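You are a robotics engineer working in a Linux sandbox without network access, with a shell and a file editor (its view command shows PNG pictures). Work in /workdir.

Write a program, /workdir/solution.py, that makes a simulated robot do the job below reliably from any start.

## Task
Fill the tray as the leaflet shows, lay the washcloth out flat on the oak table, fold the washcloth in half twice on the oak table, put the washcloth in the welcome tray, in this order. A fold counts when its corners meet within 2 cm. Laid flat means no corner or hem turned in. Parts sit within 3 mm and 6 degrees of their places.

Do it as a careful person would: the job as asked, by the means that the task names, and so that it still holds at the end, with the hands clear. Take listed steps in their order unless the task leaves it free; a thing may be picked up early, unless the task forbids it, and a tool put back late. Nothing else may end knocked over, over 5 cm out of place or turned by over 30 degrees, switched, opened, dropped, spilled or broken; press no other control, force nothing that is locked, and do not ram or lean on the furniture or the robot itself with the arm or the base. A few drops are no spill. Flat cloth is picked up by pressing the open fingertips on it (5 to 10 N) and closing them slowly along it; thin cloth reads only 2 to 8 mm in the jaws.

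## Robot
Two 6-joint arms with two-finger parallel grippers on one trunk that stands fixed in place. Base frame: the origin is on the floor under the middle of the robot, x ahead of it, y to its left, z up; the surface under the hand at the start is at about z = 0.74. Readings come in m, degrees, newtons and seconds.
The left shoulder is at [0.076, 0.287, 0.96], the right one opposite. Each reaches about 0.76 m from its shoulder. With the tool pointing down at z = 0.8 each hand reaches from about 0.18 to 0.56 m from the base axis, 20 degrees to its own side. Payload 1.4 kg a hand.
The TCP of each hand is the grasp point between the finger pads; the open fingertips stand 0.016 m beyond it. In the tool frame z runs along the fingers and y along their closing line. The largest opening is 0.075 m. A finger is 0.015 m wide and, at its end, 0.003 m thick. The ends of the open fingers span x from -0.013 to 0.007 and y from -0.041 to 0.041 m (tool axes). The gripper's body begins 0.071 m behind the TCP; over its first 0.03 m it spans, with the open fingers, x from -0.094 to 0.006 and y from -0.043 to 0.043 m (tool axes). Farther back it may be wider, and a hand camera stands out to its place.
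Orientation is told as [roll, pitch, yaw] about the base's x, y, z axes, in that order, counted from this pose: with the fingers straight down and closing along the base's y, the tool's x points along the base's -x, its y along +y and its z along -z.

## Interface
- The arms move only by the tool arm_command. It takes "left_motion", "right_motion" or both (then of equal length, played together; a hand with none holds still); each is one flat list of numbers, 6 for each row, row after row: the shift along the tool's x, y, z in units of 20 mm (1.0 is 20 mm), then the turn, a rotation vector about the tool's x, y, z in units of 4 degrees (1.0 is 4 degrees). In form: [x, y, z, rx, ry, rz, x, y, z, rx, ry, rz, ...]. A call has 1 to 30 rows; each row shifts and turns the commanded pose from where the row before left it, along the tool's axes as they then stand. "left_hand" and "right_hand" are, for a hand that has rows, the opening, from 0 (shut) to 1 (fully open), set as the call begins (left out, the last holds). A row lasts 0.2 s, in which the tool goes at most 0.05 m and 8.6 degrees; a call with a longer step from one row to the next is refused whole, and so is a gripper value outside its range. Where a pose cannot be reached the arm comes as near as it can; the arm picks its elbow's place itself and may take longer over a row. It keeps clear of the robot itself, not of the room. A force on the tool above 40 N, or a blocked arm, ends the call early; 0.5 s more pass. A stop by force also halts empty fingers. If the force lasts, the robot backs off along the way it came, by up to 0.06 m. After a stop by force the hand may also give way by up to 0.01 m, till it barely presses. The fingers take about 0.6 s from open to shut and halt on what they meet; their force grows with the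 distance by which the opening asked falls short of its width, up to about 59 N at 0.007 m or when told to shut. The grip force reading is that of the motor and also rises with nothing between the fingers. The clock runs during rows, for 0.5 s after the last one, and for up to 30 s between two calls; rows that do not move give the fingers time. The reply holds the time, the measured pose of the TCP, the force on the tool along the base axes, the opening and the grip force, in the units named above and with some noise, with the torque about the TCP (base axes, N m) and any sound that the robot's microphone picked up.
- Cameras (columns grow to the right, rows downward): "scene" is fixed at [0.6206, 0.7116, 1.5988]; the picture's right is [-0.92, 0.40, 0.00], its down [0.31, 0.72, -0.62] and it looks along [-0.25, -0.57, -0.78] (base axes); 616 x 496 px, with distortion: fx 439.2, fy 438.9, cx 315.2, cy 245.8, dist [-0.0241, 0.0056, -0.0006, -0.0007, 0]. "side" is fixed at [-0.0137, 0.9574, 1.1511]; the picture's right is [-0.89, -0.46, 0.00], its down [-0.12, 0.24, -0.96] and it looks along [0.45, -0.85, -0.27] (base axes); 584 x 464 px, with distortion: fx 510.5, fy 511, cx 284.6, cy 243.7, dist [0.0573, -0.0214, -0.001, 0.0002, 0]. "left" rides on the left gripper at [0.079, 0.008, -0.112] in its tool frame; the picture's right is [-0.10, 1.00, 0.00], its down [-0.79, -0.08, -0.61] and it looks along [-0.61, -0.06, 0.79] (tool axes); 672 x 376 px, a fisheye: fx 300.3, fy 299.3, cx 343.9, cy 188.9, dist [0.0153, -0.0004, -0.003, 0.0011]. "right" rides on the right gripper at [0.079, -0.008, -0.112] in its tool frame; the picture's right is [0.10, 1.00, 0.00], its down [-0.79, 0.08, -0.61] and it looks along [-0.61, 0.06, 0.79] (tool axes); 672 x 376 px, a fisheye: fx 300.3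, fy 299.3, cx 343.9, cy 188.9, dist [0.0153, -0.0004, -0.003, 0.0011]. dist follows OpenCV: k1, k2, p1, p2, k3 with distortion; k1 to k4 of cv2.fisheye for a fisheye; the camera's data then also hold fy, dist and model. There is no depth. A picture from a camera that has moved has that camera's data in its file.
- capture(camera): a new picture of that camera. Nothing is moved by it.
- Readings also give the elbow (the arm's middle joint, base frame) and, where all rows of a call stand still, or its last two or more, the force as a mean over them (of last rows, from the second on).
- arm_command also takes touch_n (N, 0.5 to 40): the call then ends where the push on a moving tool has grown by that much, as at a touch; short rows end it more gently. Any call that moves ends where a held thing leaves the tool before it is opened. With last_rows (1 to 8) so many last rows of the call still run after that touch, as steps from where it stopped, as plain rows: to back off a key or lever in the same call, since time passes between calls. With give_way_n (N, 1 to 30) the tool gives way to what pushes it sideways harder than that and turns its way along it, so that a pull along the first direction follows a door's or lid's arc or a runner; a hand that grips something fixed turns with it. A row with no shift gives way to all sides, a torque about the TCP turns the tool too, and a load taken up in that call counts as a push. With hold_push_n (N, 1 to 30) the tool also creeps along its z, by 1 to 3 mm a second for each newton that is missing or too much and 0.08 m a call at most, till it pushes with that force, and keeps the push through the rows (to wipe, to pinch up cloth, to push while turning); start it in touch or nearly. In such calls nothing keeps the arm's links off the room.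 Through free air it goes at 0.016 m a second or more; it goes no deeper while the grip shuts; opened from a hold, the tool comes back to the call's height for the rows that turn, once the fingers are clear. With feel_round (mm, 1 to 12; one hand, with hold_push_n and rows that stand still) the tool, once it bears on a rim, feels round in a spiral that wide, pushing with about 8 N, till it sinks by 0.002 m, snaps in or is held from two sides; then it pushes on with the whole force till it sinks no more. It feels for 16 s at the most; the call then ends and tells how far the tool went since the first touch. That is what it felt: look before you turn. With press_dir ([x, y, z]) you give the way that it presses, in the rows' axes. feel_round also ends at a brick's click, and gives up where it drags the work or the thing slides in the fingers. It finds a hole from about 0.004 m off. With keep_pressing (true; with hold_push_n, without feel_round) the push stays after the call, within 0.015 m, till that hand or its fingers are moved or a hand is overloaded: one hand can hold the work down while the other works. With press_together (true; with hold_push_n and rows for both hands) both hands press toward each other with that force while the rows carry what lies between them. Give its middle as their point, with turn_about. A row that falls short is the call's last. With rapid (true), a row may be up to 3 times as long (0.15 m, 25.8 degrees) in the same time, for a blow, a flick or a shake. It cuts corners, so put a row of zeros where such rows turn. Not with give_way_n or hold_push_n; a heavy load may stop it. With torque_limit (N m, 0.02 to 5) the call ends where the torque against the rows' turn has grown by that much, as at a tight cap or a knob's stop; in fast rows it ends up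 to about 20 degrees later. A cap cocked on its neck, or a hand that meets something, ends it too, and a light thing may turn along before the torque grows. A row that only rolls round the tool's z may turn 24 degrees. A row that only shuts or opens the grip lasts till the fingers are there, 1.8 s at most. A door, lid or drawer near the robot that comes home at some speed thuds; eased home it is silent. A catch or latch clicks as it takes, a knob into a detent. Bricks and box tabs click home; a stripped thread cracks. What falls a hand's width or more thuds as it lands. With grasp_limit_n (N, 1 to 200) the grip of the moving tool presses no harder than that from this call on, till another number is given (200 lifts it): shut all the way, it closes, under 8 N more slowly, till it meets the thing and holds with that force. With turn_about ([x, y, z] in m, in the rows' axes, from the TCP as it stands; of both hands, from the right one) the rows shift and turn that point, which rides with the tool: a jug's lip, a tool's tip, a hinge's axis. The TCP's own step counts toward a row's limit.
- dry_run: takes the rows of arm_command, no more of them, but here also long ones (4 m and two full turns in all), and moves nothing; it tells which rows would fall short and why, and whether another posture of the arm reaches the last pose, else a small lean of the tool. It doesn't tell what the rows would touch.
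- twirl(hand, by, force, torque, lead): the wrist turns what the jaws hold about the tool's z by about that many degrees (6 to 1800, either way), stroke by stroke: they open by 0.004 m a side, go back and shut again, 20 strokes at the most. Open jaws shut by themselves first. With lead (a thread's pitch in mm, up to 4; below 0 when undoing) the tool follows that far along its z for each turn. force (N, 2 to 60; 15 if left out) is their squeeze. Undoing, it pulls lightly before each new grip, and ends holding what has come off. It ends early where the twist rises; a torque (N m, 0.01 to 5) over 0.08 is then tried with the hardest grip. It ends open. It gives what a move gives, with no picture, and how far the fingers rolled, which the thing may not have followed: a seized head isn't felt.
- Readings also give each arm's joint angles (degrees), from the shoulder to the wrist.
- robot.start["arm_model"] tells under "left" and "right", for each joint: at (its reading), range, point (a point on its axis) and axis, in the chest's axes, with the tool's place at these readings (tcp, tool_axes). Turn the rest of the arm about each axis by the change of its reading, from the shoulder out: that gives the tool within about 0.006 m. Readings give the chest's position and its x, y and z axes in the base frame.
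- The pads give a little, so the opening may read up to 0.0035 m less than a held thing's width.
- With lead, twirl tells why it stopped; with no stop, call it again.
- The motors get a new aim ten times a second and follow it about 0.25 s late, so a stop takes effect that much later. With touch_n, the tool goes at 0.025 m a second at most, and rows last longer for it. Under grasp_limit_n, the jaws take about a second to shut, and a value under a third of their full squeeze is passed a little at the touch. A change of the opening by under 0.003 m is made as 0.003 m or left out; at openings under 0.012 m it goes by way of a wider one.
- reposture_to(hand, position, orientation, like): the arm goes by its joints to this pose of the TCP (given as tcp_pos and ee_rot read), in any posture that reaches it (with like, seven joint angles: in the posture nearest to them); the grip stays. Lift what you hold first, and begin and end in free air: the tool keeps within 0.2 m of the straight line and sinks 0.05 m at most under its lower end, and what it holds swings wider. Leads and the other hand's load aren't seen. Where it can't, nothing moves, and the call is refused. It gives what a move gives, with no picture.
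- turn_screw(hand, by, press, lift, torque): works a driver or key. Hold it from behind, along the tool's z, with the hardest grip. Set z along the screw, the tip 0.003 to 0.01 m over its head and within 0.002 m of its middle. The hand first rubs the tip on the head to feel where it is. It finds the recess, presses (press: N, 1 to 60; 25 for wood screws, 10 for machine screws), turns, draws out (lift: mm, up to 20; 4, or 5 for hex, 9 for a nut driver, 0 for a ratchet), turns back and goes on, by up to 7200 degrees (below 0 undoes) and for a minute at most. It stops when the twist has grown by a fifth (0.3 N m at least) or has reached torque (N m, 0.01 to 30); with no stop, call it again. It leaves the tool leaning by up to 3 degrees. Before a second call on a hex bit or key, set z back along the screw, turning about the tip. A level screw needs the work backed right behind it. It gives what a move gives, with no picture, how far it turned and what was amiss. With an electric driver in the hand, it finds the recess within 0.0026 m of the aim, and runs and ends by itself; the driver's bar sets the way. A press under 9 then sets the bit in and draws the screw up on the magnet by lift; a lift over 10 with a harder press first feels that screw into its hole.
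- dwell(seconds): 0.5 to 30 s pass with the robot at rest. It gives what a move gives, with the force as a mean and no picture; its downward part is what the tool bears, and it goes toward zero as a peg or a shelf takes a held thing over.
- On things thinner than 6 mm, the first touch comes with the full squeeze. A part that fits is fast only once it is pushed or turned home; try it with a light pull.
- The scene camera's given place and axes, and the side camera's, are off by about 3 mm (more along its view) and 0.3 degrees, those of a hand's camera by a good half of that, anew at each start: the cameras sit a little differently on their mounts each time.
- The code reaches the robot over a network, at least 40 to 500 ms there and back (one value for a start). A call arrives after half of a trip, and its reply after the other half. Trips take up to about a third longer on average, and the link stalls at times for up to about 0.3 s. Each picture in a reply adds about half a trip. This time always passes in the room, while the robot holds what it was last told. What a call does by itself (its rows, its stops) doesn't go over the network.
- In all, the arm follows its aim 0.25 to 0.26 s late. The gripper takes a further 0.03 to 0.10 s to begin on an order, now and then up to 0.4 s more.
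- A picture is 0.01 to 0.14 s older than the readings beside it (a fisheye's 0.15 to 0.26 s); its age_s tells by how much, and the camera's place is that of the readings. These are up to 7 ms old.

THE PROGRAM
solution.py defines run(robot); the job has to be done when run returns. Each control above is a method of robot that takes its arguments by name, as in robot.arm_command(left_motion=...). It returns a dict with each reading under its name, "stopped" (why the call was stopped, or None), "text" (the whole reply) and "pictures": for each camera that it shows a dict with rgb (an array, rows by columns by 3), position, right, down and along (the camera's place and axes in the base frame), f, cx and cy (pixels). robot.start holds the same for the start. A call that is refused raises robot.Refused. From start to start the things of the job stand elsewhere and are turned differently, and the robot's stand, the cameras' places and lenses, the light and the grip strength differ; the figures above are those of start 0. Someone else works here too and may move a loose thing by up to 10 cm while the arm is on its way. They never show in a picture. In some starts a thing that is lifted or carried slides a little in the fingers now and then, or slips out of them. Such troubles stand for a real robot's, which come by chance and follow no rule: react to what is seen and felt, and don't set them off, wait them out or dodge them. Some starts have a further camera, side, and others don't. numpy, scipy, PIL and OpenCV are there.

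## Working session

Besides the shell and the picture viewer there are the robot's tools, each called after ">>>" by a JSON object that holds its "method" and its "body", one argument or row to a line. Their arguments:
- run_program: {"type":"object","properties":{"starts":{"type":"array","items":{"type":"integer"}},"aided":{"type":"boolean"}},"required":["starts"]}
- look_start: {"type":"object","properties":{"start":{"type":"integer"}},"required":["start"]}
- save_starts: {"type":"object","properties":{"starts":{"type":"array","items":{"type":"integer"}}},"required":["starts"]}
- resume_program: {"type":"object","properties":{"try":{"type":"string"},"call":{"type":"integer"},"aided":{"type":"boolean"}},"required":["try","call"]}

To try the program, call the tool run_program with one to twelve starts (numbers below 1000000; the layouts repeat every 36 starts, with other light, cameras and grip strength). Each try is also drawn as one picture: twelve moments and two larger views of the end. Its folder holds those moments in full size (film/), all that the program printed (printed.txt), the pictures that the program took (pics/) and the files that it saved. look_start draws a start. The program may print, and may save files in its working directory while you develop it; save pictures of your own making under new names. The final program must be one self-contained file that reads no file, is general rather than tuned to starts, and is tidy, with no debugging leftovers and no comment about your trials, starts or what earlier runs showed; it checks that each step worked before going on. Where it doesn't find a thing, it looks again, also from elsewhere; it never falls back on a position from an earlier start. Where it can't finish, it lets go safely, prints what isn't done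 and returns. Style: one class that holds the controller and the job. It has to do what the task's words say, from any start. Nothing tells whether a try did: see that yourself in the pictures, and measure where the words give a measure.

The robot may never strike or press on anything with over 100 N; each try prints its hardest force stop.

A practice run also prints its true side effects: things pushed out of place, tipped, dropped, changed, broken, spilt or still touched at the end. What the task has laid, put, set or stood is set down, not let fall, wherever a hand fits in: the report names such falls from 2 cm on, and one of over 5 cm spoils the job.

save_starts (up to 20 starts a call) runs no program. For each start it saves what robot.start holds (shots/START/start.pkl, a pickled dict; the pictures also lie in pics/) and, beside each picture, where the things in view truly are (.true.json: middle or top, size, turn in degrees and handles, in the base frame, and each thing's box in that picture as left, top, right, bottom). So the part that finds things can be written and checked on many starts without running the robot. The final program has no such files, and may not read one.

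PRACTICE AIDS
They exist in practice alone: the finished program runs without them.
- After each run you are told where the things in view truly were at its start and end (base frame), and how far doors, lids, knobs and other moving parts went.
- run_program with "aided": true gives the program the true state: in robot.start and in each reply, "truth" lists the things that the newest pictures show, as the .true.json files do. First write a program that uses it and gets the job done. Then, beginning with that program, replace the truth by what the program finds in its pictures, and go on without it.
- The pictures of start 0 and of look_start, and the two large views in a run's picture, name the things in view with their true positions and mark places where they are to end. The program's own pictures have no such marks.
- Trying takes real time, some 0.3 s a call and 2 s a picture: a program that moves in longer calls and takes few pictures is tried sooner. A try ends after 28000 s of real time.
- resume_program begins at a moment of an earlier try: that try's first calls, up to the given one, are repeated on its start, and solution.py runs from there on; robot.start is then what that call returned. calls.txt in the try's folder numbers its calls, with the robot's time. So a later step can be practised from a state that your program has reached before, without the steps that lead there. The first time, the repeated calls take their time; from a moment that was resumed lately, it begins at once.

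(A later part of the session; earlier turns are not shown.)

```bash
cd /workdir/dev; cat src/h_cloth.py
```

```text
    # ------------------------------------------------------------------ seeing the cloth

    def footprint(self, views, middle, half, height=0.004):
        """The cloth's outline near a spot, counterclockwise in even steps, and where the pictures cut it off; None if it is not there."""
        grid = self.level_grid(np.subtract(middle[:2], half), np.add(middle[:2], half), TABLE + height, STEP)
        votes, seen = np.zeros((2,) + grid.shape[:2])
        for view in views:
            pixels = self.project(view, grid)
            weight = self.clear(view, pixels) * unit(view["place"] - grid)[..., 2] ** 16
            votes += weight * self.sample(self.likeness(view, "cloth"), pixels)
            seen += weight
        mask = ndimage.gaussian_filter(votes / (seen + 1e-12), 0.6) > 0.5
        contours = cv2.findContours(np.uint8(ndimage.binary_closing(mask, iterations=2) | mask), cv2.RETR_EXTERNAL, cv2.CHAIN_APPROX_NONE)[0]
        contour = max(contours, key=cv2.contourArea, default=None)
        if contour is None or cv2.contourArea(contour) * STEP ** 2 < 0.001:
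            return None, None
        j, i = contour[:, 0].T
        points = np.c_[ndimage.gaussian_filter1d(grid[i, j], 1, axis=0, mode="wrap"), ~ndimage.binary_erosion(seen > 1e-9, iterations=2)[i, j]]
        points = points if enclosed(points) > 0 else points[::-1]
        run = np.cumsum(size((points - np.roll(points, 1, 0))[:, :2]))
        points = self.resample(np.arange(0, run[-1], STEP), run, points, period=run[-1])
        return points[:, :3], points[:, 3] > 0

    def see_cloth(self, about, height=0.004):
        """The whole outline of the cloth, from as many pictures as it takes, beginning with these points."""
        views, places = [], [self.patch(self.site + [x, y, 0], 0.17) for x, y in ((0, 0), (0, 0.22), (0, -0.25), (0.2, 0))]
        for _ in range(8):
            views.append(self.observe(HANDS, about, 0.34, 0, views, 0.2))
            views = [view for view in views if view is not None]
            outline, cut = self.footprint(views, self.site, 0.55, height)
            if outline is not None and not cut.any():
                self.cloth_views = views
                return outline
            if outline is not None:
                about = np.r_[self.patch(outline[cut][cut.sum() // 2], 0.06), outline[cut][::10]]
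            elif places:
                about = places.pop(0)
        raise RuntimeError("the washcloth is not to be seen")

    @staticmethod
    def tips(outline, cut=None):
        """The corners of an outline: index, point, angle and inward heading."""
        count = round(0.022 / STEP)
        before, after = (heading((np.roll(outline, shift, 0) - outline).T) for shift in (count, -count))
        angle = (before - after) % 360
        sharpest = (angle == ndimage.minimum_filter1d(angle, count + 1, mode="wrap")) & (angle < 140)
        if cut is not None:
            sharpest &= ~ndimage.maximum_filter1d(cut, count + 1, mode="wrap")
        return [dict(index=k, point=outline[k], angle=angle[k], inward=after[k] + angle[k] / 2) for k in np.flatnonzero(sharpest)]

    @staticmethod
    def between(outline, one, two):
        """The stretch of an outline from one corner to another."""
        return np.roll(outline, -one["index"], 0)[:(two["index"] - one["index"]) % len(outline) + 1]

    def hems(self, outline):
        """Pairs of corners, with how unlike the ends of one whole hem they look."""
        pairs = []
        for one, two in itertools.permutations(self.tips(outline), 2):
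            arc = self.between(outline, one, two)
            if size(arc[-1] - arc[0]) > 0.1:
                courses = np.unwrap(heading((arc[10:] - arc[:-10]).T), period=360)
                dents = np.clip(-np.diff(courses[::8]), 0, None).sum()
                blunt = sum(max(tip["angle"] - 95, 0) / 20 + max(70 - tip["angle"], 0) / 60 for tip in (one, two))
                pairs.append((abs(len(arc) * STEP - CLOTH) / 0.04 + dents / 50 + np.ptp(courses) / 100 + blunt, one, two))
        return sorted(pairs, key=lambda pair: pair[0])

    def square(self, outline):
        """The corners of a cloth that lies open, from the near left one on counterclockwise, and how far it is from flat."""
        tips = [tip for tip in self.tips(outline) if tip["angle"] < 115]
        if len(tips) != 4:
            return None, np.inf
        faults = [(1 - enclosed(outline) / CLOTH ** 2) * CLOTH]
        for one, two in zip(tips, tips[1:] + tips[:1]):
            arc = self.between(outline, one, two)
            faults += [CLOTH - size(arc[-1] - arc[0]), 1.3 * abs((arc - arc[0]) @ np.cross(UP, unit(arc[-1] - arc[0]))).max()]
        corners = np.array([tip["point"] - 0.002 * toward(tip["inward"]) for tip in tips])
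        return np.roll(corners, -(corners[:, 0] - corners[:, 1]).argmin(), 0), max(faults)

    def tip_again(self, view, known):
        """The point at which to pinch a corner, from a closer picture; the corner may stand up from the table."""
        tips = []
        for height in (0.006, 0.022, 0.04):
            outline, cut = self.footprint([view], known["point"], 0.09, height)
            tips += [(size((tip["point"] - known["point"])[:2]) + abs(wrap(tip["inward"] - known["inward"])) / 3000 + height / 3, tip)
                     for tip in ([] if outline is None else self.tips(outline, cut))]
        _, tip = min(tips + [(0.06, known)], key=lambda pair: pair[0])
        point = tip["point"] + 0.022 * toward(tip["inward"])
        if tip is known and self.sample(self.likeness(view, "cloth"), self.project(view, point[None]))[0] < 0.5:
            raise RuntimeError("the washcloth's corner is not where it was")
        self.say("tip again", tip is not known, (tip["point"] - known["point"]) * 1000)
        return point

    def box(self, outline):
        """Middle, forward and leftward directions and half sizes of the rectangle round an outline."""
        middle, _, angle = cv2.minAreaRect(np.float32(outline[:, :2]))
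        ahead = toward(wrap(angle, 90))
        left = np.cross(UP, ahead)
        return spot(middle, TABLE), ahead, left, np.ptp(outline @ ahead) / 2, np.ptp(outline @ left) / 2

    def hem(self, view, point, out, reach=0.035):
        """How far beyond a point the cloth ends in a level direction; None if a picture does not show it."""
        offsets = np.arange(-reach, reach, 0.001)
        lines = point + offsets[:, None, None] * out + np.linspace(-0.008, 0.008, 5)[:, None] * np.cross(UP, out)
        pixels = self.project(view, lines)
        like, free = self.sample(self.likeness(view, "cloth"), pixels) > 0.5, self.clear(view, pixels)
        ends = ndimage.binary_erosion(free, np.ones((5, 1)))[:-1] & like[:-1] & ~like[1:]
        found = [offsets[np.flatnonzero(column)[-1]] + 0.0005 for column in ends.T if column.any()]
        return np.median(found) if len(found) > 2 else None

    def corner(self, view, guess, one, two, reach=0.035):
        """Where a picture shows the corner whose hems face these two ways; None if it does not."""
        for _ in range(2):
            for out, other in ((one, two), (two, one)):
                beyond = self.hem(view, guess - 0.025 * other, out, reach)
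                if beyond is None:
                    return None
                guess = guess + beyond * out
        return guess

    def find_site(self, views):
        """Choose where the cloth is to be spread: beside the tray, just inside the table's near edge."""
        grid = self.level_grid((0.13, self.tray[1] - 0.2), (self.tray[0] - 0.12, self.tray[1] + 0.45), TABLE, STEP)
        rises, seen = np.zeros((2, len(grid) - 2))
        for view in views:
            pixels = self.project(view, grid)
            free = self.clear(view, pixels)
            bright, free = self.sample(self.tints(view), pixels)[..., 2], free[2:] & free[:-2]
            rises += (np.clip(bright[2:] - bright[:-2], -0.3, 0.3) * free).sum(1)
            seen += free.sum(1)
        self.edge = grid[(rises / (seen + 100)).argmax() + 1, 0, 0]
        self.site = np.array([max(self.edge + 0.034, 0.235) + CLOTH / 2, max(self.tray[1] + 0.29, 0.03), TABLE])

    # ------------------------------------------------------------------ handling the cloth

    def pinches(self, hand, point, across, opening, skews=(0,)):
        """Ways to pinch at a spot with the jaws closing about along a heading, the best first."""
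        side, skew, pitch = (np.ravel(axis) for axis in np.meshgrid((90, -90), skews, np.arange(-45, 41, 5)))
        out = heading(point - self.arm[hand]["base"])
        yaws = out + wrap(across + side + skew - out)
        tools = facing(yaws, pitch)
        costs = self.strain(hand, spot(point, self.floor(point) + 0.004) - TIP * tools[..., 2], tools, np.full(len(yaws), opening), ())
        costs += abs(skew) / 30 + abs(pitch + 5) / 30
        return [dict(hand=hand, point=point, yaw=yaws[k], tool=tools[k], cost=costs[k]) for k in np.argsort(costs)
                if np.isfinite(costs[k]) and point[0] - abs(tools[k, 0, 1]) * opening / 2 > self.edge - 0.002]

    def pair(self, options, opening):
        """The easiest two of these pinches, one for each hand, in which the hands keep apart; None if there are none."""
        best, bodies = {}, []
        for hand in HANDS:
            best[hand] = sorted(options[hand], key=lambda option: option["cost"])[:25]
            if not best[hand]:
                return None
            points, tools = (np.array([option[key] for option in best[hand]]) for key in ("point", "tool"))
            places = points - TIP * tools[..., 2]
            bodies.append(self.body(hand, np.stack([self.joints_for(hand, places + far * self.retreat(tools), tools) for far in (0, 0.1)], 1), opening))
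        gaps = self.apart((bodies[0][0][:, None], bodies[0][1]), bodies[1]).min(-1)
        costs = np.where(gaps > 0.065, np.add.outer(*([option["cost"] for option in best[hand]] for hand in HANDS)), np.inf)
        choice = np.unravel_index(costs.argmin(), costs.shape)
        return {hand: best[hand][k] for hand, k in zip(HANDS, choice)} if np.isfinite(costs.min()) else None

    def by_tips(self, hand, point, tool, ease=True):
        """The tool pose that brings the fingertips to a point."""
        tool = self.eased(hand, point - TIP * tool[:, 2], tool) if ease else tool
        return point - TIP * tool[:, 2], tool

    def clearance(self, poses, width):
        """Distance between the two arms at tool poses."""
        return self.apart(*(self.body(hand, self.joints_for(hand, *poses[hand]), width) for hand in HANDS))

    def abreast(self, points, tools):
        """Tool poses that bring both hands' fingertips to points, leaning apart as far as the hands need."""
        hinge = np.cross(UP, unit(points["left"] - points["right"]))
        for lean in np.radians(range(0, 60, 8)):
            poses = {hand: self.by_tips(hand, points[hand], turn(-self.arm[hand]["side"] * lean * hinge) @ tools[hand]) for hand in HANDS}
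            if self.clearance(poses, 0.02) > 0.065:
                break
        return poses

    def hover(self, grips, opening):
        """Bring hands over the spots of their pinches, and look."""
        for hand in HANDS:
            if hand not in grips:
                self.park(hand)
        for aside in np.arange(0, 0.07, 0.015):
            poses = {hand: self.clear_pose(hand, grip["point"] - TIP * grip["tool"][:, 2] - [0, aside * self.arm[hand]["side"], 0],
                                           grip["tool"], self.retreat(grip["tool"])) for hand, grip in grips.items()}
            if len(poses) < 2 or self.clearance(poses, JAW) > 0.06:
                break
        try:
            for hand, pose in poses.items():
                self.travel(hand, self.joints_for(hand, *pose), opening)
                self.busy.add(hand)
        finally:
            self.busy.clear()
        return {hand: self.look(hand) for hand in grips}

    def haul(self, paths, step=0.025, **options):
        """Straight moves with cloth in the jaws."""
        why = self.glide(paths, step, stray=0.06, **options)
        if why or min(self.width(hand) for hand in paths) < 0.001:
            raise RuntimeError(f"the washcloth is no longer held as it was: {why}")

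    def press(self, grips, height, force):
        """Press the fingertips on the cloth; returns the tool poses at which they meet it."""
        poses = {hand: self.by_tips(hand, spot(grip["point"], self.floor(grip["point"]) + height), grip["tool"], False) for hand, grip in grips.items()}
        if self.glide({hand: [(place + 0.04 * self.retreat(tool), tool), (place + 0.012 * UP, tool)] for hand, (place, tool) in poses.items()},
                      0.02, stray=0.03):
            raise RuntimeError("the hands cannot get down to the washcloth")
        rests = {hand: self.joints_for(hand, *pose) for hand, pose in poses.items()}
        self.play({hand: q + np.outer((0, 0.5, 1, 1), self.bearing(hand, q, -force * UP) - q) for hand, q in rests.items()})
        return poses

    def pinch(self, grips, height=0.002, force=8):
        """Press the open fingertips on the cloth, shut them and lift a little."""
        poses = self.press(grips, height, force)
        self.hold_still(list(grips), 2, 0.0, grasp_limit_n=200)
        self.play({hand: self.joints_for(hand, place + np.outer((0, 0.008, 0.016, 0.016), UP), np.array([tool] * 4))
                   for hand, (place, tool) in poses.items()})
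        self.say("pinched", [round(self.width(hand) * 1000, 1) for hand in grips])
        if min(self.width(hand) for hand in grips) < 0.001:
            raise RuntimeError("the fingers have not caught the washcloth")

    def let_go(self, hands, opening, sweep=np.zeros(3)):
        """Open the jaws, draw them off the cloth and take the hands up."""
        self.hold_still(hands, 1, opening)
        paths = {}
        for hand in hands:
            place, tool = self.goal(hand)
            end = self.by_tips(hand, place + TIP * tool[:, 2] + sweep, tool)
            paths[hand] = [end, self.clear_pose(hand, *end)]
        self.glide(paths, 0.015, stray=0.06)
        self.withdraw(hands)

    def abandon_cloth(self):
        """After a mishap: lower whatever part of the cloth is still held onto its site, and let go."""
        holding = [hand for hand in HANDS if 0.001 < self.width(hand) < 0.02]
        for hand in HANDS:
            if hand not in holding:
                self.hold_still([hand], 1, 0.06)
                self.withdraw([hand])
        if holding:
            points, tools = ({hand: self.goal(hand)[k] for hand in holding} for k in (0, 1))
            middle = np.mean(list(points.values()), 0)
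            shift = spot(np.clip(middle - self.site, -0.08, 0.08) + self.site - middle, 0) * (middle[2] > TABLE + 0.1)
            for share in (1, 0):
                ends = {hand: spot(point + shift, self.floor(point + shift) + 0.012 + share * (point[2] - TABLE - 0.02)) for hand, point in points.items()}
< truncated lines 249-296 >
...elf.goal) - self.span(self.pose) < 0.012:
            gap += 0.02
            self.haul(poses([(top, gap, 1)]), 0.01, rest=1)
        gap = self.span(self.pose) + 0.003
        self.say("taut", gap)
        run = 0.357 if way < 0 else min(0.357, self.site[0] - 0.07)
        stations = [(self.site + [way * (0.124 - share * run), 0, height], gap, 1) for share, height in (
            (1, 0.31), (0.93, 0.275), (0.735, 0.215), (0.37, 0.115), (0.09, 0.04), (0, 0.008))]
        self.haul(poses(stations[:1]), 0.02, rest=4)
        self.haul(poses(stations[1:]))
        self.let_go(HANDS, 0.06)

    def smooth(self, corners, ends):
        """Stroke two corners of the open cloth outward, so that its hems straighten; False if the hands cannot."""
        outs = {hand: unit(corners[k] - corners.mean(0)) for hand, k in zip(HANDS, ends)}
        grips = self.pair({hand: self.pinches(hand, corners[k], 0, 0.012, range(-90, 90, 15)) for hand, k in zip(HANDS, ends)}, 0.012)
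        if grips:
            for hand, grip in grips.items():
                grip["point"] = grip["point"] - 0.024 * outs[hand]
            self.hover(grips, 0.012)
            tracks = {}
            for hand, (place, tool) in self.press(grips, 0.004, 4).items():
                postures = self.joints_for(hand, place + np.outer((0.005, 0.01, 0.015, 0.02, 0.025, 0.025), outs[hand]), np.array([tool] * 6))
                tracks[hand] = np.array([self.bearing(hand, q, -4 * UP) for q in postures] + [postures[-1]])
            self.play(tracks)
            self.let_go(HANDS, 0.025)
        return bool(grips)

    def drag(self, point, across, stations, opening=0.06, height=0.004):
        """Pinch the cloth with one hand and draw it through stations; False if no hand can."""
        grips = [grip for hand in HANDS for grip in self.pinches(hand, point, across, opening, range(-75, 76, 15))[:1]]
        if grips:
            grip = min(grips, key=lambda grip: grip["cost"] + 8 * size((np.array(stations) - self.arm[grip["hand"]]["base"])[:, :2]).max())
            hand = grip["hand"]
            self.hover({hand: grip}, opening)
            self.pinch({hand: grip}, height)
            self.haul({hand: [self.by_tips(hand, station, grip["tool"]) for station in stations]})
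            self.let_go([hand], 0.06)
        return bool(grips)

    def nudge(self, outline, shift):
        """Draw the cloth along the table by its foremost part."""
        for k in np.argsort(-(outline @ unit(shift)))[:120:10]:
            point = outline[k] + 0.03 * unit(outline.mean(0) - outline[k])
            if self.drag(point, heading(shift), [spot(point + share * shift, self.floor(point + share * shift) + rise)
                                                 for share, rise in ((0, 0.03), (0.3, 0.025), (0.7, 0.02), (1, 0.012))]):
                return

    def tumble(self, outline):
        """Lift the cloth by its top layer near a corner, so that it hangs open, and lay it down again."""
        for tip in sorted(self.tips(outline), key=lambda tip: tip["angle"] + self.dice.uniform(0, 60)):
            point = tip["point"] + 0.045 * toward(tip["inward"])
            top = self.site + [0, -0.09, 0.42]
            stations = [spot(point + share * (top - point), TABLE + height) for share, height in ((0, 0.06), (0.4, 0.2), (0.8, 0.34), (1, 0.42))]
            stations += [self.site + [0, y, height] for y, height in ((-0.02, 0.3), (0.08, 0.16), (0.16, 0.05), (0.18, 0.012))]
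            self.say("tumble", point)
            if self.drag(point, tip["inward"] + 90, stations, 0.035, 0.008):
                return

    def flatten(self):
        """Lay the cloth out flat at its site; returns its corners."""
        last, before, strokes = "spread", float(self.folded), []
        for attempt in range(2 * self.patience):
            outline = self.see_cloth(self.patch(self.site, 0.17))
            (corners, fault), share = self.square(outline), enclosed(outline) / CLOTH ** 2
            self.report("seen", outline, fault)
            placed = fault < 0.04 and abs(heading(corners[3] - corners[0])) < 15 and self.near_grips(corners)
            if placed and fault < 0.012 + 0.001 * min(attempt, 8):
                return corners
            try:
                if placed and strokes:
                    self.say("smooth", self.smooth(corners, strokes.pop(0)))
                    continue
                hems = [(cost + self.dice.uniform(0, 0.15 * attempt), one, two) for cost, one, two in self.hems(outline)]
                plans = [(cost, self.plan_spread(one, two)) for cost, one, two in hems[:6]]
                _, plan = min(((cost + 0.4 * share * plan["cost"], plan) for cost, plan in plans if plan), key=lambda pair: pair[0], default=(0, None))
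                self.say("hems", " ".join(f"{c:.1f}/{p['cost'] if p else 99:.1f}" for c, p in plans))
                shift = self.site + [0.02, 0, 0] - spot((outline.min(0) + outline.max(0)) / 2, TABLE)
                stuck = last == "spread" and share < min(before + 0.05, 0.7)
                before = share
                if last != "nudge" and not stuck and size(shift) > 0.03 and hems and not plans[0][1]:
                    last = "nudge"
                    self.say("nudge", shift)
                    self.nudge(outline, shift)
                elif plan and not stuck:
                    last, strokes = "spread", [(0, 1), (3, 2)]
                    self.say("spread", plan["way"], *[np.r_[g["tip"]["point"][:2] * 1000, g["yaw"], g["end"]].round() for g in plan["grips"].values()])
                    self.spread(**plan)
                else:
                    last = "tumble"
                    self.tumble(outline)
            except RuntimeError as trouble:
                self.say(trouble)
                self.abandon_cloth()
        raise RuntimeError("the washcloth does not lie flat")

    # ------------------------------------------------------------------ folding and stowing the cloth

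    def near_grips(self, corners):
        """The pinches with which both hands take the near hem of the open cloth by its ends; None if they cannot."""
        left, options = unit(corners[0] - corners[1]), {}
        back = np.cross(UP, left)
        for hand, corner in zip(HANDS, corners):
            side = self.arm[hand]["side"]
            options[hand] = [grip for grip in self.pinches(hand, corner - 0.0105 * back + 0.018 * side * left, heading(back), 0.033, (0, -15, 15))
                             if abs(grip["yaw"] - heading(left) + 90 - 90 * side) < 20]
        return self.pair(options, 0.033)

    def fold_over(self, corners):
        """Fold the flat cloth's near hem onto its far one, with a hand at each corner.

        The top layer is laid a little to the left, since it takes the inner way round the second fold.
        """
        ahead, left = unit(corners[2:].sum(0) - corners[:2].sum(0)), unit(corners[0] - corners[1])
        near, far, out = dict(zip(HANDS, corners[:2])), dict(zip(HANDS, corners[:1:-1])), dict(zip(HANDS, (left, -left)))
        grips = self.near_grips(corners)
        for hand, view in self.hover(grips, 0.033).items():
            found = self.corner(view, near[hand], np.cross(UP, left), out[hand], 0.02)
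            if found is None:
                raise RuntimeError("the washcloth's corner is not where it was")
            grips[hand]["point"] = grips[hand]["point"] + found - near[hand]
        self.pinch(grips)
        self.folded = True
        self.report("pinched")
        starts = {hand: grip["point"] for hand, grip in grips.items()}
        pull = np.clip(starts["left"][0] / 2 + starts["right"][0] / 2 - 0.24, 0, None) * ahead
        ends = {hand: far[hand] - pull - 0.034 * ahead - 0.018 * out[hand] for hand in HANDS}

        def path(stations):
            path = [self.abreast({hand: spot(starts[hand] - pull + share * (ends[hand] - starts[hand] + pull), TABLE + height) for hand in HANDS},
                                 {hand: turn(np.radians(roll) * left) @ facing(grips[hand]["yaw"], -5) for hand in HANDS}) for share, height, roll in stations]
            return {hand: [station[hand] for station in path] for hand in HANDS}

        self.haul(path(((0, 0.025, 0), (0.1, 0.05, 0), (0.3, 0.085, 7), (0.5, 0.1, 14), (0.7, 0.085, 25))), 0.02)
        for hand in HANDS:
            found = self.corner(self.look(hand), far[hand] - pull - 0.01 * ahead, ahead, out[hand])
            self.say("far corner", hand, found)
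            self.spy.log[-1].update(found=found)
            if found is not None:
                ends[hand] = found - 0.024 * ahead - 0.018 * out[hand]
        spare = size(ends["left"] - ends["right"]) - size(starts["left"] - starts["right"]) - 0.008
        ends = {hand: ends[hand] - spare / 2 * out[hand] + 0.009 * left for hand in HANDS}
        self.haul(path(((0.9, 0.052, 35), (1, 0.027, 35), (1, 0.016, 35))), 0.015)
        self.report("over")
        self.let_go(HANDS, 0.03, 0.02 * ahead + 0.02 * UP)

    def fold_across(self, outline):
        """Fold the right end of the once folded cloth onto its left end."""
        middle, ahead, left, depth, length = self.box(outline)
        hand, hem, inset = "left", middle + depth * ahead + 0.006 * UP, 0.015 * left - 0.05 * ahead
        grip = next((grip for grip in self.pinches(hand, hem - length * left + inset, heading(left), 0.042) if abs(grip["yaw"]) < 90), None)
        if not grip:
            raise RuntimeError("the washcloth's end is out of reach")
        found = self.corner(self.hover({hand: grip}, 0.042)[hand], hem - length * left, ahead, -left, 0.02)
        if found is None:
            raise RuntimeError("the washcloth's end is not where it was")
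        start = grip["point"] = found + inset
        self.pinch({hand: grip}, 0.003)
        self.report("pinched")
        target = hem + length * left

        def path(stations):
            end = target - 0.05 * ahead - 0.035 * left
            return {hand: [self.by_tips(hand, spot(start + share * (end - start), TABLE + height), turn(-np.radians(roll) * ahead) @ grip["tool"])
                           for share, height, roll in stations]}

        self.haul(path(((0.1, 0.045, 0), (0.3, 0.085, 9), (0.5, 0.1, 18), (0.7, 0.085, 32))), 0.02)
        found = self.corner(self.look(hand), target, ahead, left)
        self.say("far corner", found)
        self.spy.log[-1].update(found=found)
        target = target if found is None else found
        self.haul(path(((0.9, 0.058, 45), (1, 0.034, 45), (1, 0.024, 45))), 0.015)
        self.report("over")
        self.let_go([hand], 0.035, 0.02 * left + 0.02 * UP)

    def layers(self, outline):
        """How many times a cloth with this outline is neatly folded: 2, 1, or else 0."""
        _, _, _, depth, length = self.box(outline)
        neat = enclosed(outline) > 0.85 * 4 * depth * length and 0.14 < 2 * depth < 0.17
        return neat * (2 * (0.14 < 2 * length < 0.172) + (0.285 < 2 * length < 0.322))

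    def fold_twice(self):
        """Lay the cloth out flat and fold it twice, beginning anew where a fold goes wrong."""
        done = tries = 0
        for _ in range(self.patience):
            corners = None if done else self.flatten()
            try:
                self.fold_across(outline) if done else self.fold_over(corners)
            except RuntimeError as trouble:
                self.say("TROUBLE", trouble)
                self.abandon_cloth()
            outline = self.see_cloth(self.patch((0.45, self.site[1] + 0.07 * done), (0.1, 0.17 - 0.07 * done)), 0.008 + 0.004 * done)
            count = self.layers(outline)
            self.report(f"fold{done + 1}", outline, np.array(self.box(outline)[3:]) * 2000, count)
            if count == 2 and done:
                return
            tries = tries + 1 if done else 0
            done = int(count == 1 and tries < 3)
        raise RuntimeError("the washcloth is not folded")

    def draw_in(self, outline):
        """Take the folded cloth by its closed fold and draw it, as flat as can be, over the rim into the tray's bay."""
        middle, ahead, left, _, length = self.box(outline)
        point, frame = middle - (length - 0.0185) * left + 0.012 * UP, turn([0, 0, self.tray[2]])
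        bay = self.tray_points([BAY[0], 0, BAY_FLOOR])
        x, y, _ = (point - bay) @ frame
        stations = [(point + 0.006 * UP - 0.01 * left, 0)] * int(y > 0.15) + [(bay + frame @ [share * x, run, rise], -4 - swing * x) for share, run, rise, swing in (
            (0.4, 0.24, 0.012, 220), (0.05, 0.17, 0.024, 120), (0, 0.135, 0.034, 30), (0, 0.07, 0.034, 0), (0, 0.03, 0.018, 0),
            (0, -0.03, 0.012, 0), (0, -0.06, 0.008, 0)) if run < max(y - 0.02, -0.05)]
        grips = [grip for hand in HANDS for grip in self.pinches(hand, point, heading(left), 0.073, (0, -15, 15)) if abs(grip["yaw"]) < 90]
        for grip in grips:
            grip["square"] = frame @ turn(np.radians(-heading(ahead)) * UP) @ grip["tool"]
            grip["cost"] += 3 * size(twist(self.by_tips(grip["hand"], stations[-1][0], grip["square"])[1] @ grip["square"].T))
            grip["cost"] += 8 * size((bay - self.arm[grip["hand"]]["base"])[:2])
        if not grips:
            raise RuntimeError("the washcloth's fold is out of reach")
        grip = min(grips, key=lambda grip: grip["cost"])
        hand = grip["hand"]
        beyond = self.hem(self.hover({hand: grip}, 0.073)[hand], point - 0.0185 * left, -left, 0.02)
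        if beyond is None:
            raise RuntimeError("the washcloth's fold is not where it was")
        grip["point"] = point - beyond * left
        self.pinch({hand: grip}, 0.006)
        self.report("pinched", None, hand, np.degrees(np.arcsin(grip["tool"][2, 0])), x, y)
        if self.width(hand) < 0.008:
            raise RuntimeError("the fingers have not caught all layers of the washcloth")
        self.haul({hand: [self.by_tips(hand, station, turn(np.radians(yaw) * UP) @ grip["square"]) for station, yaw in stations]}, 0.015)
        self.report("in")
        self.let_go([hand], 0.06)

    def stow(self):
        """Put the folded cloth into the tray's bay."""
        about = self.patch((0.45, self.site[1] + 0.07), 0.1)
        for attempt in range(self.patience):
            self.refind_tray()
            outline = self.see_cloth(about, 0.018 if attempt else 0.012)
            beyond = (abs(self.tray_local(outline)[:, :2] - (BAY[0], 0)) - BAY[1:]).max()
            self.report("stowed" if attempt else "before", outline, np.array(self.box(outline)[3:]) * 2000, beyond, heading(self.box(outline)[1]))
            if beyond < 0.004 * attempt:
                return
            try:
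                self.draw_in(outline)
                about = self.patch(self.tray_points([BAY[0], 0, 0]), 0.11)
            except RuntimeError as trouble:
                self.say("TROUBLE", trouble)
                self.abandon_cloth()
        raise RuntimeError("the washcloth is not in the tray")
```

```bash
cd /workdir/dev; sed -n 245,300p src/h_cloth.py
```

```text
            middle = np.mean(list(points.values()), 0)
            shift = spot(np.clip(middle - self.site, -0.08, 0.08) + self.site - middle, 0) * (middle[2] > TABLE + 0.1)
            for share in (1, 0):
                ends = {hand: spot(point + shift, self.floor(point + shift) + 0.012 + share * (point[2] - TABLE - 0.02)) for hand, point in points.items()}
                poses = self.abreast(ends, tools) if len(holding) == 2 else {hand: self.by_tips(hand, ends[hand], tools[hand]) for hand in holding}
                self.glide({hand: [pose] for hand, pose in poses.items()}, 0.02, stray=1)
            self.let_go(holding, 0.06)

    def span(self, pose):
        """Distance between the two hands' fingertips, as they stand or as commanded."""
        left, right = (place + TIP * tool[:, 2] for place, tool in map(pose, HANDS))
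        return size(left - right)

    # ------------------------------------------------------------------ laying the cloth out

    def plan_spread(self, one, two):
        """The easiest way to take a hem by its two corners and bring it square before the robot; None if there is none."""
        chord, plans = heading(two["point"] - one["point"]), []
        for hands, way in ((HANDS, -1), (HANDS[::-1], 1)):
            swing, options = wrap(90 * way - chord), {}
            if abs(swing) > 110:
                continue
            for hand, tip, diagonal in zip(hands, (one, two), (45, 135)):
                options[hand] = self.pinches(hand, tip["point"] + 0.022 * toward(tip["inward"]), tip["inward"] + 90, 0.06, range(-60, 61, 15))
                out = heading(self.site + [way * 0.13, -0.125 * self.arm[hand]["side"], 0] - self.arm[hand]["base"])
                for option in options[hand]:
                    off = option["yaw"] + swing + wrap(chord + diagonal - tip["inward"]) - out
                    option.update(tip=tip, end=out + np.clip(off, -80, 80), cost=option["cost"] + max(abs(off) - 80, 0) / 15)
            grips = self.pair(options, 0.06)
            if grips:
                plans.append(dict(grips=grips, way=way, cost=sum(grip["cost"] for grip in grips.values()) + abs(swing) / 90 + 3 * (way > 0)))
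        return min(plans, key=lambda plan: plan["cost"], default=None)

    def spread(self, grips, way, **_):
        """Lift the cloth by two corners, pull the hem between them straight, and lay the cloth out while drawing it along."""
        for hand, view in self.hover(grips, 0.06).items():
            grips[hand]["point"] = self.tip_again(view, grips[hand]["tip"])
        self.pinch(grips)
        first, line = (grips["left"]["point"] + grips["right"]["point"]) / 2, spot(grips["left"]["point"] - grips["right"]["point"], 0)

        def poses(stations):
            """Paths through stations (middle, gap, share of the turn)."""
            path = [self.abreast(
                {hand: middle - self.arm[hand]["side"] * gap / 2 * toward(90 + (1 - share) * wrap(heading(line) - 90)) for hand in HANDS},
                {hand: facing(grip["yaw"] + share * (grip["end"] - grip["yaw"]), -10) for hand, grip in grips.items()})
                for middle, gap, share in stations]
            return {hand: [station[hand] for station in path] for hand in HANDS}

        top, gap = np.array([0.38, self.site[1], TABLE + 0.33]), min(size(line), 0.22)
        self.haul(poses([(spot(first + share * (top - first), TABLE + height), size(line) + share * (gap - size(line)), share)
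                         for share, height in ((0, 0.07), (0.3, 0.16), (0.65, 0.25), (1, 0.33))]))
        while gap < 0.42 and self.span(self.goal) - self.span(self.pose) < 0.012:
            gap += 0.02
            self.haul(poses([(top, gap, 1)]), 0.01, rest=1)
        gap = self.span(self.pose) + 0.003
        self.say("taut", gap)
```

```bash
cd /workdir/dev; cat src/a_head.py src/b_arm.py
```

```text
"""Fill the welcome tray as its leaflet shows, then flatten, fold and stow the washcloth."""
import itertools

import cv2
import numpy as np
from scipy import ndimage, optimize
from scipy.spatial.transform import Rotation

HANDS = ("left", "right")
OTHER = {"left": "right", "right": "left"}
JOINTS = [0, 1, 3, 4, 5, 6]          # the six real joints among the seven readings
STIFFNESS = np.array([80.0, 80, 80, 10, 10, 10])  # of the joints, N m per radian
UP = np.array([0.0, 0.0, 1.0])
TABLE = 0.74                         # height of the table top
CLUTTER = 0.085                      # nothing loose on it stands higher
JAW = 0.075                          # largest opening
PLATE = (0.16, 0.433, 0.861)         # front, half width and top of the plate that carries the arms
TIP = 0.016                          # fingertips beyond the TCP
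RELEASE = 0.004                      # how far each finger opens to let a part go
VASE_HEIGHT = 0.048
CLOTH = 0.297                        # side of the washcloth
STEP = 0.002                         # fineness of its outlines
MARKED = 0.5                         # how much a mark stands out from its rim at the least, as a logarithm
SURE, FAIR = 0.5, 0.3                # how well an outline has to match when found and when followed

# The tray, in its own frame: origin under its middle, x toward the row of holes.
TRAY_HALF = (0.150, 0.105)
TRAY_TOP = 0.022
BAY = (-0.047, 0.0965, 0.0987)       # x of the middle, half sizes
BAY_FLOOR = 0.006
RECESS = (0.0746, 0.0169, 0.0267)
HOLE_X, HOLE_R = 0.122, 0.0151
HOLE_Y = (0.0700, 0.0231, -0.0238, -0.0701)

# What an arm's readings may be off by: joint zeros, give under gravity, play, base and hand offsets.
FLAW_MEAN = np.r_[np.zeros(6), 0.001, 0.0003, 0.012, 0.012, 0.002, 0.001, 0, 0, -0.005, 0, -0.014, np.zeros(6)]
FLAW_SPREAD = np.r_[0.015, 0.015, 0.015, 0.045, 0.035, 0.04, 0.0003, 0.0005, 0.006, 0.006, 0.002, 0.001,
                    0.012, 0.005, 0.004, 0.005, 0.007, 0.0015, 0.0015, 0.002, 0.003, 0.003, 0.003]

# The hand's shape in its tool frame: points on a finger (y from its pad) and balls (x, y, z, radius).
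FINGER = np.array([[0, 0, 0.016], [0, 0.003, 0.016], [0.007, 0.004, 0.009], [-0.013, 0.003, 0.007], [0.008, 0, -0.005],
                   [0.008, 0.007, -0.02], [-0.012, 0.006, -0.01], [-0.033, 0.005, -0.02], [-0.033, 0, -0.02],
                   [0.009, 0.016, -0.043], [-0.02, 0.01, -0.04], [-0.05, 0.008, -0.043], [0.01, 0.026, -0.066],
                   [-0.03, 0.02, -0.066], [-0.07, 0.015, -0.066]])
BALLS = np.array([[x, y, -0.089, 0.02] for x in (-0.076, -0.044, -0.012) for y in (-0.025, 0, 0.025)]
                 + [[-0.044, 0, -0.13, 0.035], [-0.044, 0, -0.17, 0.042], [0.01, 0, -0.125, 0.012],
                    [0.045, 0, -0.125, 0.012], [0.09, 0, -0.122, 0.025]])
GUARD = 0.004 + np.repeat([0, 0.027, 0.01, 0, -0.008], [30, 9, 2, 3, 5])  # what the robot keeps between these and its body


def turn(vector):
    """Rotation matrix (or matrices) of a rotation vector in radians."""
    return Rotation.from_rotvec(vector).as_matrix()


def twist(matrix):
    """Rotation vector of a rotation matrix."""
    return Rotation.from_matrix(matrix).as_rotvec()


def facing(yaw, pitch=0.0, roll=0.0):
    """Tool axes for angles in degrees; a pitch below zero points the fingers forward."""
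    angles = np.stack(np.broadcast_arrays(roll, pitch, yaw), -1)
    return Rotation.from_euler("xyz", angles, degrees=True).as_matrix() * [-1, 1, -1]


def unit(vector):
    vector = np.asarray(vector, float)
    return vector / (np.linalg.norm(vector, axis=-1, keepdims=True) + 1e-12)


def size(vector):
    return np.linalg.norm(vector, axis=-1)


def heading(vector):
    """Direction of a vector in the table's plane, in degrees."""
    return np.degrees(np.arctan2(vector[1], vector[0]))


def toward(degrees):
    """Level unit vector of a heading."""
    angle = np.radians(degrees)
    return np.stack([np.cos(angle), np.sin(angle), 0 * angle], -1)


def wrap(degrees, period=360):
    return (degrees + period / 2) % period - period / 2


def spot(xy, z):
    return np.array([xy[0], xy[1], z])


def ramp(value, low, high):
    return np.clip((value - low) / (high - low), 0, 1)


def enclosed(outline):
    """Area inside a level outline, above zero if it runs counterclockwise."""
    x, y = outline[:, 0], outline[:, 1]
    return (x @ np.roll(y, -1) - y @ np.roll(x, -1)) / 2


def shape(profile, balls, grip, square=False, crown=None, mark=None):
    """A mesh of stacked rings from rows (z, half length, half width, tinted up to the next row), all in mm.

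    balls cover the part; grip is the height at which it is held; crown is the radius and the heights of an
    untinted head that may hide the rest; mark is the height and radius of a round spot on top, and the tint it lacks.
    """
    rows = np.concatenate([np.linspace(a, [*b[:3], a[3]], int(size(np.subtract(a, b)[:3]) / 6) + 1, endpoint=False)
                           for a, b in zip(profile, profile[1:])] + [profile[-1:]])
    circle = toward(np.arange(32) * 11.25)
    ring = np.clip(circle * 2 ** 0.5, -1, 1) if square else circle
    mesh = ring * rows[:, None, [1, 2, 0]] + rows[:, :1, None] * UP
    head = None if crown is None else np.concatenate([circle * crown[0] + z * UP for z in crown[1:]]) / 1000
    return dict(mesh=mesh / 1000, tinted=rows[:-1, 3] > 0, balls=np.array(balls) / 1000, grip=grip / 1000,
                crown=head, square=square, mark=mark and (mark[0] / 1000, mark[1] / 1000, mark[2]))


FLASK = shape([(0, 0, 0, 1), (0, 14.5, 14.5, 1), (0.6, 15, 15, 1), (22.4, 15, 15, 0), (47, 15, 15, 1), (56, 15, 15, 1),
               (61, 12.8, 12.8, 1), (64, 9.5, 9.5, 0)],
              [(0, 0, 12, 15), (0, 0, 30, 15), (0, 0, 48, 15), (0, 0, 69, 10)], 48, crown=(9.5, 64, 78))
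VASE = shape([(0, 0, 0, 1), (0, 12.5, 12.5, 1), (2.5, 15, 15, 1), (48, 15, 15, 1), (48, 0, 0, 1)],
             [(0, 0, 12, 15), (0, 0, 34, 15)], 37, mark=(48, 4.8, 2))
FLOWER = shape([(0, 0, 0, 1), (0, 2.5, 2.5, 1), (51, 2.5, 2.5, 1), (54, 5.5, 5.5, 1), (62, 5.5, 5.5, 0)],
               [(0, 0, 5, 4), (0, 0, 20, 4), (0, 0, 35, 4), (0, 0, 60, 20)], 64, crown=(18, 62, 66), mark=(64.5, 3.1, 1))
SOAP = shape([(0, 0, 0, 1), (0, 23.5, 13.5, 1), (2.5, 25.7, 15.7, 1), (21.5, 25.7, 15.7, 1), (24, 23.5, 13.5, 1), (24, 0, 0, 1)],
             [(-11, 0, 8, 18), (11, 0, 8, 18)], 17, square=True)
BLOCK = shape([(0, 0, 0, 1), (0, 22, 22, 1), (28, 22, 22, 1), (28, 0, 0, 1)],
              [(x, y, 14, 14) for x in (-10, 10) for y in (-10, 10)], 20, square=True, mark=(28, 3, 2))

# Each part with the mix of redness, blueness and brightness that sets it off, and its seat in the tray.
PARTS = {
    "yellow flask": dict(FLASK, mix=(-0.5, -1, 0), seat=(HOLE_X, HOLE_Y[0], BAY_FLOOR), rim=TRAY_TOP),
    "pink flask": dict(FLASK, mix=(1, 1, 0), seat=(HOLE_X, HOLE_Y[1], BAY_FLOOR), rim=TRAY_TOP),
    "blue flask": dict(FLASK, mix=(-1, 0.6, -0.2), seat=(HOLE_X, HOLE_Y[2], BAY_FLOOR), rim=TRAY_TOP),
    "vase": dict(VASE, mix=(-0.8, 0, -0.6), seat=(HOLE_X, HOLE_Y[3], BAY_FLOOR), rim=TRAY_TOP),
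    "flower": dict(FLOWER, mix=(-1, -0.4, 0), seat=(HOLE_X, HOLE_Y[3], BAY_FLOOR + 0.012), rim=BAY_FLOOR + VASE_HEIGHT),
    "soap": dict(SOAP, mix=(-1.5, -1, 0), seat=(RECESS[0], 0, 0.012), rim=TRAY_TOP),
    "block": dict(BLOCK, mix=None),
}


class Housekeeper:
    """Controller of the two arms, their sight, and the job."""

    def __init__(self, robot):
        self.robot = robot
        self.now = robot.start
        self.arm = {h: self.read_arm(h) for h in HANDS}
        self.flaw = {h: FLAW_MEAN.copy() for h in HANDS}
        self.aim = {h: self.reading(h) for h in HANDS}
        self.mount = {h: self.read_mount(h) for h in HANDS}
        self.dice = np.random.default_rng(0)
        self.last_moved = None
        self.busy = set()
        self.shunned = {hand: [] for hand in HANDS}
        self.backdrop = 1.0
        self.tray = None
        self.sightings = []
        self.things = {}
        self.oak = {}
        self.seated = []
        self.load = None
        self.clues = []
        self.folded = False
        self.patience = 12

    # ------------------------------------------------------------------ kinematics

    def read_arm(self, hand):
        """Link lengths and joint ranges from the robot's description of an arm."""
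        model = self.robot.start["arm_model"][hand]
        chest = np.array(self.robot.start["chest position"])
        at = np.radians(model["at"])[JOINTS]
        point = np.array(model["point"])[JOINTS] + chest
        roll_axis = unit(model["axis"][6])
        wrist = point[5] + roll_axis * ((point[4] - point[5]) @ roll_axis)
        forearm = point[3] - point[2]
        return dict(
            side=1 if hand == "right" else -1, range=np.radians(model["range"])[JOINTS],
            base=spot(point[0], point[1, 2]), lead=size(point[1, :2] - point[0, :2]),
            upper=size(point[2] - point[1]), fore=size(forearm), link=size(wrist - point[3]),
            kink=at[1] + at[2] - np.arctan2(size(forearm[:2]), forearm[2]),
            wrist=np.array(model["tool_axes"]) @ (wrist - chest - model["tcp"]))

    def read_mount(self, hand):
        """Place and axes of a hand's camera in its tool frame."""
        picture = self.robot.start["pictures"][hand]
        place, axes = self.reading(hand)
        return axes.T @ (picture["position"] - place), axes.T @ self.given_axes(picture)

    def reading(self, hand):
        roll, pitch, yaw = self.now[hand + "_ee_rot"]
        return np.array(self.now[hand + "_tcp_pos"]), facing(yaw, pitch, roll)

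    def chain(self, hand, q):
        """Tool place, tool axes and the points shoulder, elbow, forearm's end and wrist."""
        arm = self.arm[hand]
        q = np.moveaxis(np.asarray(q), -1, 0)[..., None]
        swing = np.degrees(arm["side"] * q[0, ..., 0])
        out, across = toward(swing), toward(swing + 90)
        slope = q[1] + q[2] + q[3]
        shoulder = arm["base"] + arm["lead"] * out
        elbow = shoulder + arm["upper"] * (np.sin(q[1]) * out + np.cos(q[1]) * UP)
        bend = q[1] + q[2] - arm["kink"]
        end = elbow + arm["fore"] * (np.sin(bend) * out + np.cos(bend) * UP)
        link = np.sin(slope) * out + np.cos(slope) * UP
        back = np.cos(slope) * out - np.sin(slope) * UP
        lean, roll = arm["side"] * (np.pi / 2 - q[4]), arm["side"] * q[5]
        beside = np.cos(lean) * across - np.sin(lean) * link
        axes = np.stack([np.cos(roll) * back + np.sin(roll) * beside, np.cos(roll) * beside - np.sin(roll) * back,
                         np.cos(lean) * link + np.sin(lean) * across], -1)
        wrist = end + arm["link"] * link
        return wrist - axes @ arm["wrist"], axes, (shoulder, elbow, end, wrist), (out, across, back)

    def solve(self, hand, place, axes):
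        """Joint angles for tool poses; the elbow is left straight where a pose is too far."""
        arm = self.arm[hand]
        reach = place + axes @ arm["wrist"] - arm["base"]
        swing = np.arctan2(reach[..., 1], reach[..., 0])
        out, across = toward(np.degrees(swing)), toward(np.degrees(swing) + 90)
        along = axes[..., 2]
        slope = np.arctan2((along * out).sum(-1), along[..., 2]) % (2 * np.pi)
        r = size(reach[..., :2]) - arm["lead"] - arm["link"] * np.sin(slope)
        z = reach[..., 2] - arm["link"] * np.cos(slope)
        upper, fore = arm["upper"], arm["fore"]
        bend = np.arccos(np.clip((r * r + z * z - upper ** 2 - fore ** 2) / (2 * upper * fore), -1, 1))
        lift = np.arctan2(r, z) - np.arctan2(fore * np.sin(bend), upper + fore * np.cos(bend))
        ahead = np.sin(slope)[..., None] * UP - np.cos(slope)[..., None] * out
        lean = np.arcsin(np.clip((along * across).sum(-1), -1, 1))
        roll = np.arctan2((axes[..., 1] * ahead).sum(-1), -(axes[..., 0] * ahead).sum(-1))
        side = arm["side"]
        return np.stack([side * swing, lift, bend + arm["kink"], slope - lift - bend - arm["kink"],
                         np.pi / 2 - side * lean, side * roll], -1)

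    def slack(self, hand, q):
        """Degrees to the nearest joint limit or to a straight elbow."""
        arm = self.arm[hand]
        room = np.minimum(q - arm["range"][:, 0], arm["range"][:, 1] - q).min(-1)
        return np.degrees(np.minimum(room, (q[..., 2] - arm["kink"] - 0.1) / 2))

    def within_range(self, hand, q):
        low, high = self.arm[hand]["range"].T
        return np.clip(q, np.maximum(low + 0.005, np.where(np.arange(6) == 2, self.arm[hand]["kink"] + 0.11, -9)), high - 0.005)

    def give(self, hand, q, flaw):
        """How far each joint truly stands from its reading."""
        place, axes, (shoulder, elbow, end, wrist), (out, across, back) = self.chain(hand, q)
        grip = place + axes @ [-0.035, 0, -0.1]
        masses = [(1.47, (shoulder + elbow) / 2), (0.98, (elbow + end) / 2), (0.87, (end + 3 * wrist) / 4), (0.75, grip)]
        load = [9.8 * sum(m * ((c - pivot) * out).sum(-1) for m, c in masses[k:])
                for k, pivot in enumerate((shoulder, elbow, end))]
        load.append(self.arm[hand]["side"] * (back * np.cross(grip - wrist, -7.35 * UP)).sum(-1))
        load = np.stack(load, -1)
        error = np.zeros(np.shape(q)) + flaw[:6]
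        error[..., 1:5] += flaw[6:10] * load
        error[..., 3:5] += flaw[10:12] * np.tanh(load[..., 2:] / 0.05)
        return error

    def true_pose(self, hand, q, flaw=None):
        """Where the tool truly is at these joint readings."""
        flaw = self.flaw[hand] if flaw is None else flaw
        place, axes = self.chain(hand, q + self.give(hand, q, flaw))[:2]
        base, tilt = self.arm[hand]["base"], turn([flaw[15], flaw[16], 0])
        return (place + axes @ flaw[17:20] - base) @ tilt.T + base + flaw[12:15], tilt @ axes @ turn(flaw[20:23])

    def joints_for(self, hand, place, axes):
        """Joint readings at which the tool truly has this pose."""
        flaw = self.flaw[hand]
        base, tilt = self.arm[hand]["base"], turn([flaw[15], flaw[16], 0])
        axes = tilt.T @ axes @ turn(flaw[20:23]).T
        q = self.solve(hand, (place - base - flaw[12:15]) @ tilt + base - axes @ flaw[17:20], axes)
        readings = q - self.give(hand, q - flaw[:6], flaw)
        straight = q[..., 2] < self.arm[hand]["kink"] + 0.02
        readings[..., 2] = np.where(straight, self.arm[hand]["kink"], readings[..., 2])
        return readings

    def joints(self, hand):
        return self.solve(hand, *self.reading(hand))

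    def pose(self, hand):
        """True pose of the tool now."""
        return self.true_pose(hand, self.joints(hand))

    def goal(self, hand):
        """True pose that the tool is commanded to."""
        return self.true_pose(hand, self.solve(hand, *self.aim[hand]))

    def width(self, hand):
        return self.now[hand + "_gripper_width"]

    # ------------------------------------------------------------------ motion

    @staticmethod
    def strides(places, axes, step, degrees):
        """How many rows of this length and turn it takes from each pose to the next."""
        spins = np.degrees(size(twist(axes[1:] @ axes[:-1].transpose(0, 2, 1))))
        return np.maximum(size(np.diff(places, axis=0)) / step, spins / degrees)

    @staticmethod
    def resample(marks, stations, track, **options):
        return np.stack([np.interp(marks, stations, column, **options) for column in track.T], 1)

    def play(self, tracks, grip=None, **options):
        """Run joint tracks of one or both hands as rows; returns why it stopped early, if it did."""
        count, strides, poses = max(len(track) for track in tracks.values()), [], {}
        tracks = {hand: np.vstack([self.solve(hand, *self.aim[hand]), track] + [track[-1]] * (count - len(track))) for hand, track in tracks.items()}
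        for hand, track in tracks.items():
            self.last_moved = hand
            if self.slack(hand, track[-1]) < 0:
                raise RuntimeError(f"a pose is beyond the {hand} arm")
            strides.append(self.strides(*self.chain(hand, track)[:2], 0.046, 8))
        marks = np.concatenate([k + np.linspace(0, 1, int(stride) + 2)[1:] for k, stride in enumerate(np.max(strides, 0))])
        for hand, track in tracks.items():
            poses[hand] = list(zip(*self.chain(hand, self.resample(marks, np.arange(count + 1), track))[:2]))
        for hand, width in (grip or {}).items():
            options[hand + "_hand"] = float(np.clip(width / JAW, 0, 1))
        for first in range(0, len(marks), 30):
            for hand in tracks:
                rows = []
                for place, axes in poses[hand][first:first + 30]:
                    was, old = self.aim[hand]
                    rows += [*(old.T @ (place - was) / 0.02), *(np.degrees(twist(old.T @ axes)) / 4)]
                    self.aim[hand] = place, axes
                options[hand + "_motion"] = [round(float(value), 5) for value in rows]
            self.now = self.robot.arm_command(**options)
            why = self.now["stopped"] or next((text for key, text in self.now.items() if "out of reach" in key), None)
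            for hand in tracks:
                if any(key.startswith(hand + " hand out of reach") for key in self.now):
                    self.shunned[hand].append(self.solve(hand, *self.aim[hand]))
                if why:
                    self.aim[hand] = self.reading(hand)
            if why:
                return why
        return None

    def lines(self, paths, step, stray):
        """Joint tracks that take one or both tools, in step, on straight lines through true poses, or within stray of them."""
        was = {hand: self.goal(hand) for hand in paths}
        tracks = {hand: [] for hand in paths}
        for leg in zip(*paths.values()):
            shifts = {hand: (np.asarray(place, float) - was[hand][0], twist(was[hand][1].T @ (was[hand][1] if axes is None else axes)))
                      for hand, (place, axes) in zip(paths, leg)}
            count = max(max(size(shift) / step, np.degrees(size(spin)) / min(7.5, 400 * step)) for shift, spin in shifts.values())
            share = np.linspace(0, 1, int(count) + 2)[1:, None]
            for hand, (shift, spin) in shifts.items():
                places, turns = was[hand][0] + share * shift, was[hand][1] @ turn(share * spin)
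                tracks[hand].append(self.within_range(hand, self.joints_for(hand, places, turns)))
                if size(self.true_pose(hand, tracks[hand][-1])[0] - places).max() > stray:
                    raise RuntimeError(f"a straight move is beyond the {hand} arm")
                was[hand] = places[-1], turns[-1]
        return {hand: np.concatenate(track) for hand, track in tracks.items()}

    def glide(self, paths, step=0.03, grip=None, rest=0, stray=0.012, **options):
        """Straight moves of one or both tools through lists of true poses."""
        tracks = self.lines(paths, step, stray)
        for hand, track in tracks.items():
            tracks[hand] = np.concatenate([track] + [track[-1:]] * rest)
        return self.play(tracks, None if grip is None else dict.fromkeys(paths, grip), **options)

    def move(self, hand, place, axes=None, step=0.03, **options):
        return self.glide({hand: [(place, axes)]}, step, **options)

    def hold_still(self, hands, rows=1, width=None, **options):
        """Rows without a move, for the jaws or for pressing."""
        tracks = {hand: np.array([self.within_range(hand, self.solve(hand, *self.aim[hand]))] * rows) for hand in hands}
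        return self.play(tracks, None if width is None else dict.fromkeys(hands, width), **options)

    def settle(self, hand, place, axes, within=0.0007, tries=5):
        """Shift the command until the tool is read to be at a place in spite of the joints' friction."""
        for _ in range(tries):
            miss = place - self.pose(hand)[0]
            if size(miss[:2]) < within and abs(miss[2]) < 2.5 * within:
                return
            aim = self.goal(hand)[0]
            if size(aim + miss - place) > 0.012:
                return
            self.steer(hand, [(aim + 0.4 * miss, axes), (aim + 0.8 * miss, axes)])

    def steer(self, hand, path, step=0.03, **options):
        """Straight moves of one tool, which nothing is expected to stop."""
        why = self.glide({hand: path}, step, **options)
        if why:
            raise RuntimeError(f"the {hand} arm was stopped: {why}")
```

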